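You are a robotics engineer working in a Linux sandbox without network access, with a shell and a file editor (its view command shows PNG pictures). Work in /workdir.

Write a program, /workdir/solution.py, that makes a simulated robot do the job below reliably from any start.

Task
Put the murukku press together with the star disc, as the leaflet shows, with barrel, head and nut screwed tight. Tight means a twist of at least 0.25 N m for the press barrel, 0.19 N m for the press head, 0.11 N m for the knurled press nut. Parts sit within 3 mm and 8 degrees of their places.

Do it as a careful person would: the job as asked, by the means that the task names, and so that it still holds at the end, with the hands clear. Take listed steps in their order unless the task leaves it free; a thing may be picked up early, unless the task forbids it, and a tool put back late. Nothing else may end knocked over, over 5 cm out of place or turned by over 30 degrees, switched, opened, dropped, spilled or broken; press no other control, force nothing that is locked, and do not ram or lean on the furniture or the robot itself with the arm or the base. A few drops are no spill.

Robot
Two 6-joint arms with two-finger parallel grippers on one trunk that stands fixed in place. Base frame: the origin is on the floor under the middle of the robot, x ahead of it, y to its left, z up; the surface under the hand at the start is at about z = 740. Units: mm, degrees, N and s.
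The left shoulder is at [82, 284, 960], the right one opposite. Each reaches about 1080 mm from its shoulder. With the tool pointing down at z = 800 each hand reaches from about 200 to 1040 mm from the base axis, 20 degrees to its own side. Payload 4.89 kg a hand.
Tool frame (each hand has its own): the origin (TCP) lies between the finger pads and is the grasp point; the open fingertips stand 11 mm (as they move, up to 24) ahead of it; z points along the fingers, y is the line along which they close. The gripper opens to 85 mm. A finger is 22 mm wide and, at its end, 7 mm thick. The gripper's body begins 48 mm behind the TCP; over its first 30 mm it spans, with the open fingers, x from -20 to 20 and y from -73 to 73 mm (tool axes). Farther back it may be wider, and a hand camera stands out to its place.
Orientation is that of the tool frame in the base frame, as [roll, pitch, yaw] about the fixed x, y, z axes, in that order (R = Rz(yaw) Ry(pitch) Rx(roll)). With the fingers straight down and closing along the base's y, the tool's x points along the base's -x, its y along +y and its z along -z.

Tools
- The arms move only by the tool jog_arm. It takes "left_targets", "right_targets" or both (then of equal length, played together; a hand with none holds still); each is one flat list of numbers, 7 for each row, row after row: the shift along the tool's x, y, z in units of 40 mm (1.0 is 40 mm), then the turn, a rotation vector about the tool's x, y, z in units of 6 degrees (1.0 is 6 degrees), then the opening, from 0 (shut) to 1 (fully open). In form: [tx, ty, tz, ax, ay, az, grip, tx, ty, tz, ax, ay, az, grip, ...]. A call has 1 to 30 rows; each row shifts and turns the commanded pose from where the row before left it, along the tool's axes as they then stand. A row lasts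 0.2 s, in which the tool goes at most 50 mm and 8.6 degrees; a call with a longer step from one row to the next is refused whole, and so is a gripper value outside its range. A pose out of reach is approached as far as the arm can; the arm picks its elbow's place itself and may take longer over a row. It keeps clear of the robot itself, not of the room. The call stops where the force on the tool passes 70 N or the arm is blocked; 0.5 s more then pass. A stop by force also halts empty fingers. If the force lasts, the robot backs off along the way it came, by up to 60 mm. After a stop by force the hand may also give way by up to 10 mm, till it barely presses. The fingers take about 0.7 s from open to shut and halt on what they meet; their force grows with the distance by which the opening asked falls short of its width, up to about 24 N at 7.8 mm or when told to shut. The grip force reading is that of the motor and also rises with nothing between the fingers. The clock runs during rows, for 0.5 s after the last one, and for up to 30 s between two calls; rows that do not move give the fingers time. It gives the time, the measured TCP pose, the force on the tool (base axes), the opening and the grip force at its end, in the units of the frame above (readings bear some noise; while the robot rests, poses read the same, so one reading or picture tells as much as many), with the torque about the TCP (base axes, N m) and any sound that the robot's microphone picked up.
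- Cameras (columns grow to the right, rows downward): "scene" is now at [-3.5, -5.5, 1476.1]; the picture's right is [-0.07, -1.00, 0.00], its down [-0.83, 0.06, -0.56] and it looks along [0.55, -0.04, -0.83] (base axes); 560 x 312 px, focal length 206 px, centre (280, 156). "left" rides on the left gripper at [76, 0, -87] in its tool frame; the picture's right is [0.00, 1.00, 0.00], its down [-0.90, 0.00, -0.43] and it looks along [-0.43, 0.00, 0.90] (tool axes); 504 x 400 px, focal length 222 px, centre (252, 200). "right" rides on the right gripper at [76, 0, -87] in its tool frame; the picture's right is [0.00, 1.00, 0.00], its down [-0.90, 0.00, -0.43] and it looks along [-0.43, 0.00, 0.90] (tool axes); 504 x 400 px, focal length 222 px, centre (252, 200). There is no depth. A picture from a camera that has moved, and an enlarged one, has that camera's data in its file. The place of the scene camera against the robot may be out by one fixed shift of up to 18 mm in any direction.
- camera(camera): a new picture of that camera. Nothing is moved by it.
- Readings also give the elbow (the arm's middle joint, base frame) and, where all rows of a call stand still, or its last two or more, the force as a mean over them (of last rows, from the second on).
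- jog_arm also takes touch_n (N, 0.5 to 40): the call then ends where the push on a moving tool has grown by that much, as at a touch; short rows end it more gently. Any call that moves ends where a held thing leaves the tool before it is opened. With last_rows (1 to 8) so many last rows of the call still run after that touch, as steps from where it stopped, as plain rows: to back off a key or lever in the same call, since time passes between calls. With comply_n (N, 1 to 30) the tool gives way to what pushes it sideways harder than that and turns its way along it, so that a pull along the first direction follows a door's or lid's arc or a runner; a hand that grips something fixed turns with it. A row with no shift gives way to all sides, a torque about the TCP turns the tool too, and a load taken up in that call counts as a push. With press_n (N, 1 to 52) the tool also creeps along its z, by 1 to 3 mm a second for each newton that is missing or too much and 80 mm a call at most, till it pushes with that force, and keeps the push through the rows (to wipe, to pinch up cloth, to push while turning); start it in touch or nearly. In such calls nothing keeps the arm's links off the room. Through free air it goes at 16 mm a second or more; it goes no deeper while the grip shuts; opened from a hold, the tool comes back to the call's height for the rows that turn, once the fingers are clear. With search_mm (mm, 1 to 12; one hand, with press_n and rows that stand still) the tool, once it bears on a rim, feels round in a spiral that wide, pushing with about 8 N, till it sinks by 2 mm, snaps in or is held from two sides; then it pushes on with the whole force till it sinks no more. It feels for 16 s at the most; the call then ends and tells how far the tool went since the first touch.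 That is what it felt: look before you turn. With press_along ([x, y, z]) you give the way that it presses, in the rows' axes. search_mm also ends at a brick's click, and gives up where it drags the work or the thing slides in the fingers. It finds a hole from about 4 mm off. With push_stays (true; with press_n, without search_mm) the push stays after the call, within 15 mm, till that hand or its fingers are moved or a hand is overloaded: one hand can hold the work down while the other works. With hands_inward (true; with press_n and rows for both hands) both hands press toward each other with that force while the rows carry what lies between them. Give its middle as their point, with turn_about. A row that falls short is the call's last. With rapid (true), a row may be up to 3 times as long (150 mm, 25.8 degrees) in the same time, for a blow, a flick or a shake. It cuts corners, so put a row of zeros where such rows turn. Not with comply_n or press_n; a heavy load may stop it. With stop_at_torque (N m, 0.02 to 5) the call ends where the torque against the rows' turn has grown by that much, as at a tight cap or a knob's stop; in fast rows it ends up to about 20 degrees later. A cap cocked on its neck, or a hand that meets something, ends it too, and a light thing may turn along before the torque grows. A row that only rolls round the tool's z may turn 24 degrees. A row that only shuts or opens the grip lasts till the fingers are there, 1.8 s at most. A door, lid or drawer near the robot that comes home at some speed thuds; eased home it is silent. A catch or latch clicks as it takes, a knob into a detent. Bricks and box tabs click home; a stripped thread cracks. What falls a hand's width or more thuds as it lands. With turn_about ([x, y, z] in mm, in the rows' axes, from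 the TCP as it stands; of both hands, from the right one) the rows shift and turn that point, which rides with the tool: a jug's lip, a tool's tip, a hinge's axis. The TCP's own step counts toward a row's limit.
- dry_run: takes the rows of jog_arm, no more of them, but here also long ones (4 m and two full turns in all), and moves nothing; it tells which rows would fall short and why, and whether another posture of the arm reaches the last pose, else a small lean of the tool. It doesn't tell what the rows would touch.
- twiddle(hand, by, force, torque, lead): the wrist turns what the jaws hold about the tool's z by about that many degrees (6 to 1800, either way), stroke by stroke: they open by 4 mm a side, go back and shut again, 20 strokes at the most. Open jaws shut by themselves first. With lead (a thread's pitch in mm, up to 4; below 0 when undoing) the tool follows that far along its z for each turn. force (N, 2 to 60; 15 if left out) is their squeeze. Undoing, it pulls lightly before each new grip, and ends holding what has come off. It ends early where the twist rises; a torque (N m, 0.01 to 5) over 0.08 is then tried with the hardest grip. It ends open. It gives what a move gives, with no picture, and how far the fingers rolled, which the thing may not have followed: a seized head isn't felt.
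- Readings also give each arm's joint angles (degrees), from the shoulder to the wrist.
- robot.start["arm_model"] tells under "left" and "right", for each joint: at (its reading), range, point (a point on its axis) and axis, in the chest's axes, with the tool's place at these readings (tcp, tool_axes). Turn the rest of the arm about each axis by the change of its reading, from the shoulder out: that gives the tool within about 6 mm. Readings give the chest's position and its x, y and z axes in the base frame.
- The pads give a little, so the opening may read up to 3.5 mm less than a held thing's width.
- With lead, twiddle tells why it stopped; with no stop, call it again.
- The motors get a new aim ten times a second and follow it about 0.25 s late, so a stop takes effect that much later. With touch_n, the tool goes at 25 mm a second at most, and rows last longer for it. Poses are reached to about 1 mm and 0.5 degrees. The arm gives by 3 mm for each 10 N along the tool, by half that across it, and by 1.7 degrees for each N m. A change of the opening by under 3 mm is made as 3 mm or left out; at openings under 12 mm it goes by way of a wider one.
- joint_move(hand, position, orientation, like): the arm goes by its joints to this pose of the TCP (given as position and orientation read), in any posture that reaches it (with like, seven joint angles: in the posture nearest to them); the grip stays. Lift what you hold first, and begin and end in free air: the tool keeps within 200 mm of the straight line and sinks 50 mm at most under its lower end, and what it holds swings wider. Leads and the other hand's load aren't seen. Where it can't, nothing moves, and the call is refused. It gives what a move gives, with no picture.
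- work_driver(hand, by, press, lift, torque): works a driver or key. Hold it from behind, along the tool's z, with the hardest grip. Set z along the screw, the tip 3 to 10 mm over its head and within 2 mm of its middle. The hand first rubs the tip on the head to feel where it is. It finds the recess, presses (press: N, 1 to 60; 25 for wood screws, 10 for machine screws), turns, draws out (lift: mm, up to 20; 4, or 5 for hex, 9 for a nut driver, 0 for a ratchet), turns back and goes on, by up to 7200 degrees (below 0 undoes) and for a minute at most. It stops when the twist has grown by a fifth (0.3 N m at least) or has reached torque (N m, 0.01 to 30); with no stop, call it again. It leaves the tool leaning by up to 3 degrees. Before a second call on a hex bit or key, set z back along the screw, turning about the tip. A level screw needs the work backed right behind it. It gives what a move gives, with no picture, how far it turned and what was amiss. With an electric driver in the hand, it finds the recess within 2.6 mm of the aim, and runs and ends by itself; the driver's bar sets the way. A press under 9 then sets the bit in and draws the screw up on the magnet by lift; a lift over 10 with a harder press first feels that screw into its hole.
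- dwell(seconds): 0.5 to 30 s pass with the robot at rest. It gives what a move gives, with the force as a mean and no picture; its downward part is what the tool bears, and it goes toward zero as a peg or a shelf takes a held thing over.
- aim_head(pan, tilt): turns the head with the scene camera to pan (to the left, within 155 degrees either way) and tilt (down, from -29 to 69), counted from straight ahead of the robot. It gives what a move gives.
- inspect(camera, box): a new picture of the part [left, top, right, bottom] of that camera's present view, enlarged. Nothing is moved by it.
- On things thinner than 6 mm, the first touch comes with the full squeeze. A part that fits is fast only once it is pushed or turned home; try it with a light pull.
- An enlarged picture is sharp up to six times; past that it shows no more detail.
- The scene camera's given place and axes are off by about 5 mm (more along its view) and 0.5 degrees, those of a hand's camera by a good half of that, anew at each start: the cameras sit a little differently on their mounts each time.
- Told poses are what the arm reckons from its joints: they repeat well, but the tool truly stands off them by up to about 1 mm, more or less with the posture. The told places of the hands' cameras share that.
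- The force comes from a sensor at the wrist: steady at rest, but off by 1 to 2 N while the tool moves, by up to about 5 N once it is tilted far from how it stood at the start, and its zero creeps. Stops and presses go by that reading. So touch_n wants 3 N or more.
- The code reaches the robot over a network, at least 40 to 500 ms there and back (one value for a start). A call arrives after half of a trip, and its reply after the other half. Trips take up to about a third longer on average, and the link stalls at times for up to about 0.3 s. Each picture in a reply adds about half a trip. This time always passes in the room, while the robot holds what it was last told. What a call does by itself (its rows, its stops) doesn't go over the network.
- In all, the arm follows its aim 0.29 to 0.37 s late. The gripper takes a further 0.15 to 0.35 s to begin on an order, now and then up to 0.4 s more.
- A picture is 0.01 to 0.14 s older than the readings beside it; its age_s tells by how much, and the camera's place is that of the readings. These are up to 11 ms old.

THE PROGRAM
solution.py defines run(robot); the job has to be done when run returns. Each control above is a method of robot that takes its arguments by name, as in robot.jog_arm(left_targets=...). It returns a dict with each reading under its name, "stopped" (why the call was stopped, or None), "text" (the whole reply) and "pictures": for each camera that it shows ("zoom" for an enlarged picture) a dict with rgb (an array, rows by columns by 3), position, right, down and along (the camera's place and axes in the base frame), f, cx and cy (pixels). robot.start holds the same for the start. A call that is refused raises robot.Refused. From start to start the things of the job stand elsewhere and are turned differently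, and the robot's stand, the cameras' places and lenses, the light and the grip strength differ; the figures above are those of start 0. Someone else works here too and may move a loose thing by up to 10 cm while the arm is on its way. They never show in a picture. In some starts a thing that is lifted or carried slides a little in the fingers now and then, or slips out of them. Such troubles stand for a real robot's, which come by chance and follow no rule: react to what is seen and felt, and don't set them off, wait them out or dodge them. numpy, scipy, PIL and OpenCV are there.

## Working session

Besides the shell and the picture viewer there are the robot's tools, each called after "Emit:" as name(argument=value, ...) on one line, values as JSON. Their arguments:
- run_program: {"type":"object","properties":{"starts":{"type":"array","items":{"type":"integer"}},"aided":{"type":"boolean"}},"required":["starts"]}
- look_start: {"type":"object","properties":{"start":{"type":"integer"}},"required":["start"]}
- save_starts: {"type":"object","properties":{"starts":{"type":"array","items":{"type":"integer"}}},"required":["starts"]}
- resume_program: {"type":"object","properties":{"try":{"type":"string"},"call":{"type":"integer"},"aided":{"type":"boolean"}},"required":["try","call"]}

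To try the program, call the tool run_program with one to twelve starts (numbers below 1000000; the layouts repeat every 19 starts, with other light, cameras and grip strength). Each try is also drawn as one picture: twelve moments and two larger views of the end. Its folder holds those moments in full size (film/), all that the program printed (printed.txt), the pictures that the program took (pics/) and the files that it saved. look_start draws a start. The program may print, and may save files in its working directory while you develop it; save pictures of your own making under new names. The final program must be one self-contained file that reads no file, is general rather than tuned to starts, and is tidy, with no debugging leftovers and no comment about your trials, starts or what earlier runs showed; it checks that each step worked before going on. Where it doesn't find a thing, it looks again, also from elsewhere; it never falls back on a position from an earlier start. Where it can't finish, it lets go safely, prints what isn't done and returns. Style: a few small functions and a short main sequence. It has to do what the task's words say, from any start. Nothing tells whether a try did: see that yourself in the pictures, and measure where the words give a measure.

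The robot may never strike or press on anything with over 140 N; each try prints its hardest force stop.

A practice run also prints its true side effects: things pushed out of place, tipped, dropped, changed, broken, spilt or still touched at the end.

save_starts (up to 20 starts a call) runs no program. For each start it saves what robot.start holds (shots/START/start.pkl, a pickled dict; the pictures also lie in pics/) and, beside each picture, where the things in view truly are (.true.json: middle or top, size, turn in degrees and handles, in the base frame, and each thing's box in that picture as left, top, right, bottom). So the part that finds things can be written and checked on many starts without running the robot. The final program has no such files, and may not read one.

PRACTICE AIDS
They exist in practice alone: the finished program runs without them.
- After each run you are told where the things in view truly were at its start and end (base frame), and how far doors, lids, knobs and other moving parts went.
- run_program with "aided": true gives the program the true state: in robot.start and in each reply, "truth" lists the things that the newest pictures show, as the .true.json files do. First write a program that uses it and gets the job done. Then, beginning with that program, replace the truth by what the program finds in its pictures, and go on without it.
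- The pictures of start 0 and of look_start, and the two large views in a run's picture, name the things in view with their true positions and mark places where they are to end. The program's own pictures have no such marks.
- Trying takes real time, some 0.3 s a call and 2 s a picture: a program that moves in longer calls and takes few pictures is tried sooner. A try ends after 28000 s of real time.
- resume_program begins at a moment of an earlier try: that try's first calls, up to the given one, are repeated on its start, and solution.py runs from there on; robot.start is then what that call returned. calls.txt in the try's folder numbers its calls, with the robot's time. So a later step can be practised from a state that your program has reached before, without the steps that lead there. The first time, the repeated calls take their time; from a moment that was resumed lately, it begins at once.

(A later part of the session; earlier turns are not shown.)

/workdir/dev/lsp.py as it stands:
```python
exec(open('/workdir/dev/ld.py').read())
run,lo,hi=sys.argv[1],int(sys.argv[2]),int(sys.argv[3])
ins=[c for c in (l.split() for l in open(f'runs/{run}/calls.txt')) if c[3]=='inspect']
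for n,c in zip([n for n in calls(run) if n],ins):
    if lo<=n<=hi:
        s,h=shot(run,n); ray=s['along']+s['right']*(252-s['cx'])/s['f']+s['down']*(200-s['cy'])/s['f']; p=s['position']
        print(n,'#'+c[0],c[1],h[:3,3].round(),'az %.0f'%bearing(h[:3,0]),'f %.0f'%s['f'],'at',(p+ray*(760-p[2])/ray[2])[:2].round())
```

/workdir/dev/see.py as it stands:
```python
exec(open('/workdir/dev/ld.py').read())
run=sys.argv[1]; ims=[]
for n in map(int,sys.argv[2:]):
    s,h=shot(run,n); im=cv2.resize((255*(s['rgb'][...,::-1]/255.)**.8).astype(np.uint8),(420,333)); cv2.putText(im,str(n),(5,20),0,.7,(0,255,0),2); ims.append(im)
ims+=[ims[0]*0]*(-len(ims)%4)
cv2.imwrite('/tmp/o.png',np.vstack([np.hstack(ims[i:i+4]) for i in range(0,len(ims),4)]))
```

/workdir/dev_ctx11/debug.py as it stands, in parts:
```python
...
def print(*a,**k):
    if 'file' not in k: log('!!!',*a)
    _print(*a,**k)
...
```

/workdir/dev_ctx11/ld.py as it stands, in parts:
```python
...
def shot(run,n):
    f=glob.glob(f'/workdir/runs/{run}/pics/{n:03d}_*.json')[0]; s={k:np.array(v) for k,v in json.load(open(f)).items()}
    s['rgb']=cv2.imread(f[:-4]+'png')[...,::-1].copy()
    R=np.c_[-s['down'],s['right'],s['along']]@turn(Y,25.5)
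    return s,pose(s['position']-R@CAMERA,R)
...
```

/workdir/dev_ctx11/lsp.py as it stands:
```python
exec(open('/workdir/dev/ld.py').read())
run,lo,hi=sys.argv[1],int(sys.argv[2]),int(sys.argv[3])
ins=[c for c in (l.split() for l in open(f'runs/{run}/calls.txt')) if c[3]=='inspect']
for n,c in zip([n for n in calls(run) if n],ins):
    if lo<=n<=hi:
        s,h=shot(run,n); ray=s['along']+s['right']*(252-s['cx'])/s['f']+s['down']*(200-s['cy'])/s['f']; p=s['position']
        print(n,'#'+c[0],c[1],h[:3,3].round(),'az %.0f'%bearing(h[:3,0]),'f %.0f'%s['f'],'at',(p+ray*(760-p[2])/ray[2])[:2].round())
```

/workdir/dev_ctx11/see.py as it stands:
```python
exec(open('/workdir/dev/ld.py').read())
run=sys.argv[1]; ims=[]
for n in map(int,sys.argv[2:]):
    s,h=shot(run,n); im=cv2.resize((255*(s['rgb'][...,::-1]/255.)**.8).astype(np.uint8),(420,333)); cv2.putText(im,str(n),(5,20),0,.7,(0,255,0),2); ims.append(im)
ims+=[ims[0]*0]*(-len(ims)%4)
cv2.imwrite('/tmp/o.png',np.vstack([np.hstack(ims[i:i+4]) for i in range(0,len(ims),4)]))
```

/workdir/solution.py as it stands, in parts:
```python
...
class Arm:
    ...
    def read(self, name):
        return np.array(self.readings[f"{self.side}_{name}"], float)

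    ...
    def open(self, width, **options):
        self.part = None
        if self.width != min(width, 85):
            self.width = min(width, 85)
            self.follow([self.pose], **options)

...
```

```bash
cd /workdir && python dev/lsp.py 071_start113 455 468; cat > /tmp/m.py <<'E'
exec(open('/workdir/dev/ld.py').read())
items=[(111,742),(113,332),(113,462),(113,705),(114,605),(115,715),(116,797),(117,307),(117,471),(117,719),(119,749),(104,708),(109,839),(116,851),(119,802)]
ims=[]
for k,n in items:
    s,h=shot(('071' if k>109 else '070')+f'_start{k}',n); im=cv2.resize((255*(s['rgb'][...,::-1]/255.)**.75).astype(np.uint8),(336,267)); cv2.putText(im,f'{k}:{n}',(5,20),0,.7,(0,255,0),2); ims.append(im)
cv2.imwrite('/tmp/proof.png',np.vstack([np.hstack(ims[i:i+5]) for i in range(0,15,5)]))
E
python /tmp/m.py; cmp solution.py solution_070.py && python -m pyflakes solution.py; grep -n "open(\|pickle\|imwrite\|truth\|start 0\|trial" solution.py | grep -v "arm.open\|self.open\|def open"; grep -n "#" solution.py | grep -v -- "-----"
```

```text
461 #416 681.5 [552.  69. 862.] az 180 f 658 at [473.  41.]
462 #417 682.0 [552.  69. 862.] az 180 f 888 at [473.  41.]
464 #419 684.1 [551.   9. 861.] az -180 f 658 at [473.  43.]
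465 #420 684.7 [551.   9. 861.] az -180 f 888 at [473.  43.]
420:    mirror = part.shiny and tilt(T) < 45  # a standing barrel takes on the table's colour
428:    play = 16 if part is RING else 9  # the ring is sought before the cameras are calibrated
709:# The wall at the table's right end, and a ledge on it, as points from the press's site.
924:# A grip on a part: the height on its axis, how far the fingertips pass that, the width, the hand's leans and
925:# azimuths in the part's frame, and how far the grip lies beside the axis.
931:             CRANK: Hold(7, 4.5, 21.6, ANY_LEAN, (180, 0)), WASHER: Hold(1, 6.5, 18, (0,), (180, 0)),  # across its rail
938:# Heights of each part's foot over the table: where it enters, below which it is in, down to which the hand feels
939:# for its place, where it is let go and where it ends.
1009:    if not arm.error.any():  # an uncalibrated camera misjudges heights
1120:    if part in (WASHER, NUT):  # a touch on the stud's top tells how deep they sit in the fingers
1165:    play = [3.5, 3.5, 8 if part is WASHER else 3.5]  # the nut takes a washer down the stud
1171:# The twist asked for and the one aimed at; the push, the twist that ends the running in and its most strokes;
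1172:# how the other hand holds the press (heights from the table); and the hold for the last turn.
python3.13: No module named pyflakes
```

View /tmp/proof.png

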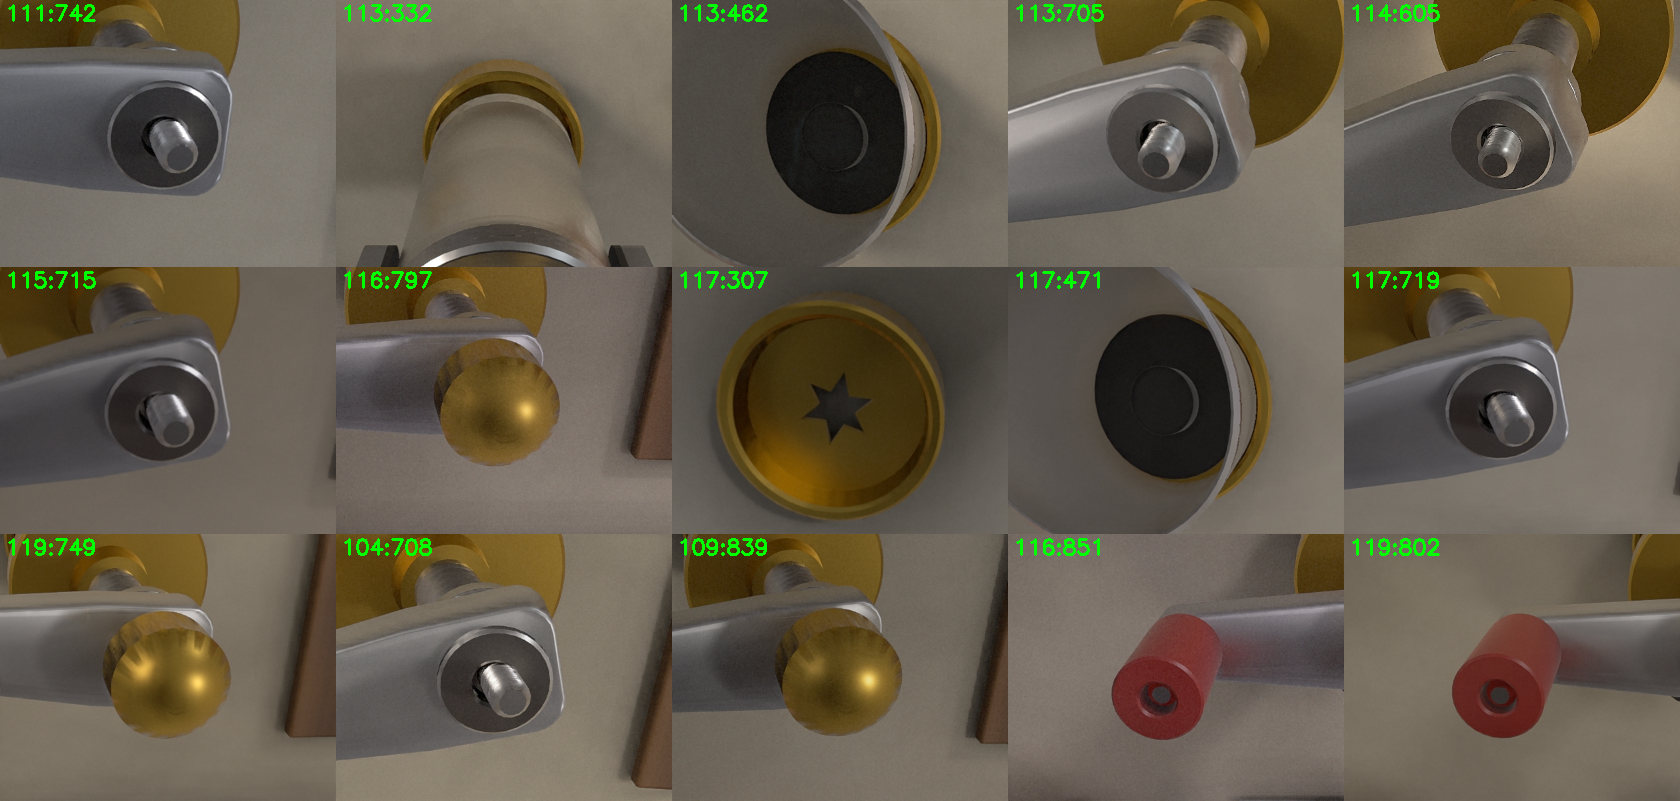

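View /workdir/runs/071_start118/film.png

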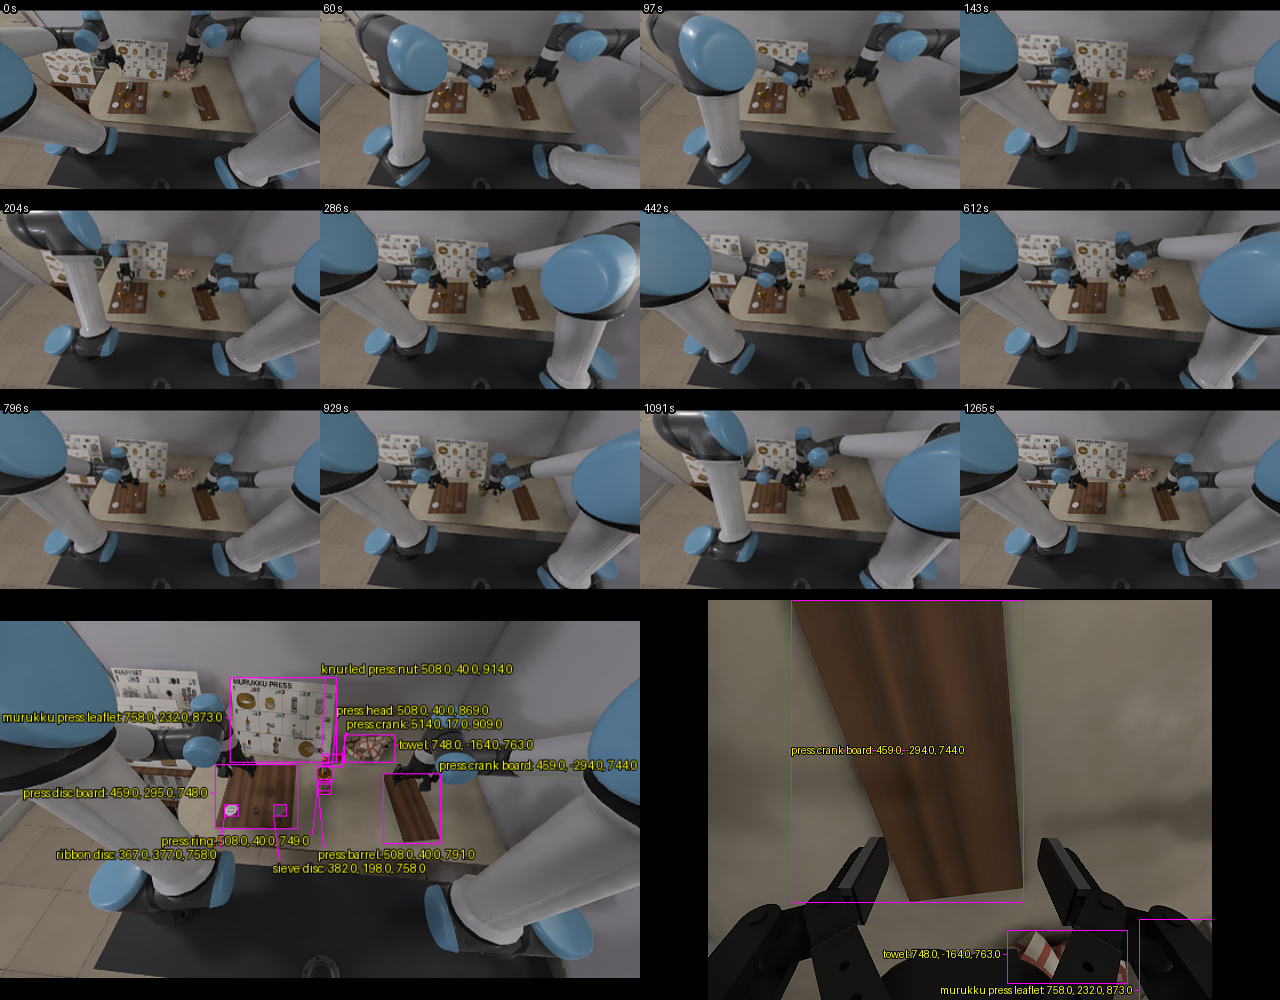

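```bash
cd /workdir && python dev/see.py 071_start113 146 301 && python - <<'E'
import ast,builtins,collections
src=open('solution.py').read(); t=ast.parse(src)
loads=collections.Counter(n.id for n in ast.walk(t) if isinstance(n,ast.Name) and isinstance(n.ctx,ast.Load))
attrs={n.attr for n in ast.walk(t) if isinstance(n,ast.Attribute) and isinstance(n.ctx,ast.Load)}
defs={n.name for n in ast.walk(t) if isinstance(n,(ast.FunctionDef,ast.ClassDef))}|{n.id for n in ast.walk(t) if isinstance(n,ast.Name) and isinstance(n.ctx,ast.Store)}|{(a.asname or a.name) for n in ast.walk(t) if isinstance(n,(ast.Import,ast.ImportFrom)) for a in n.names}
args={a.arg for a in ast.walk(t) if isinstance(a,ast.arg)}|{h.name for h in ast.walk(t) if isinstance(h,ast.ExceptHandler)}
print('unused',[d for d in defs if d not in loads and d not in attrs]); print('undefined',[n for n in loads if n not in defs|args and not hasattr(builtins,n)])
E
cmp solution.py solution_070.py && echo "same as the build that was run"
```

```text
unused ['_', '__init__']
undefined []
same as the build that was run
```

View /tmp/o.png

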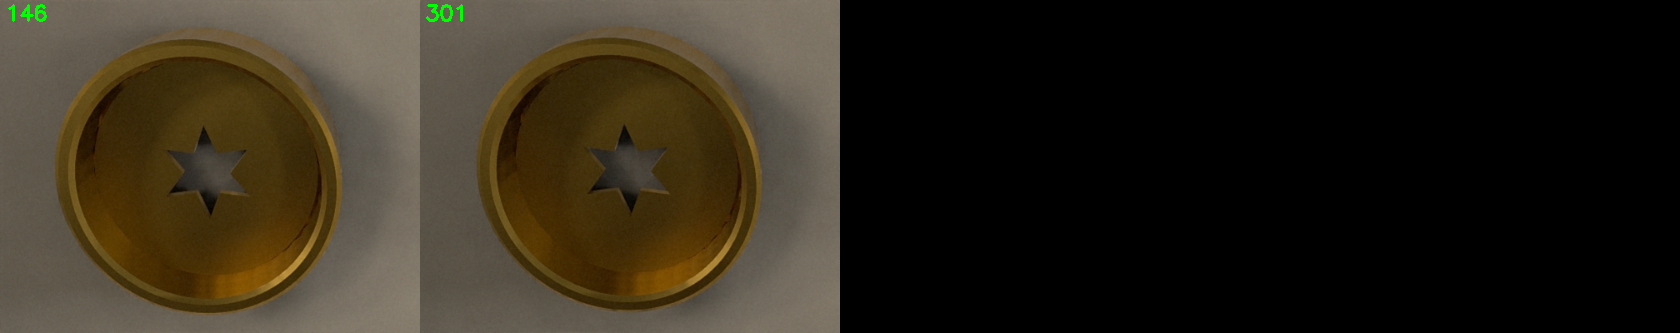

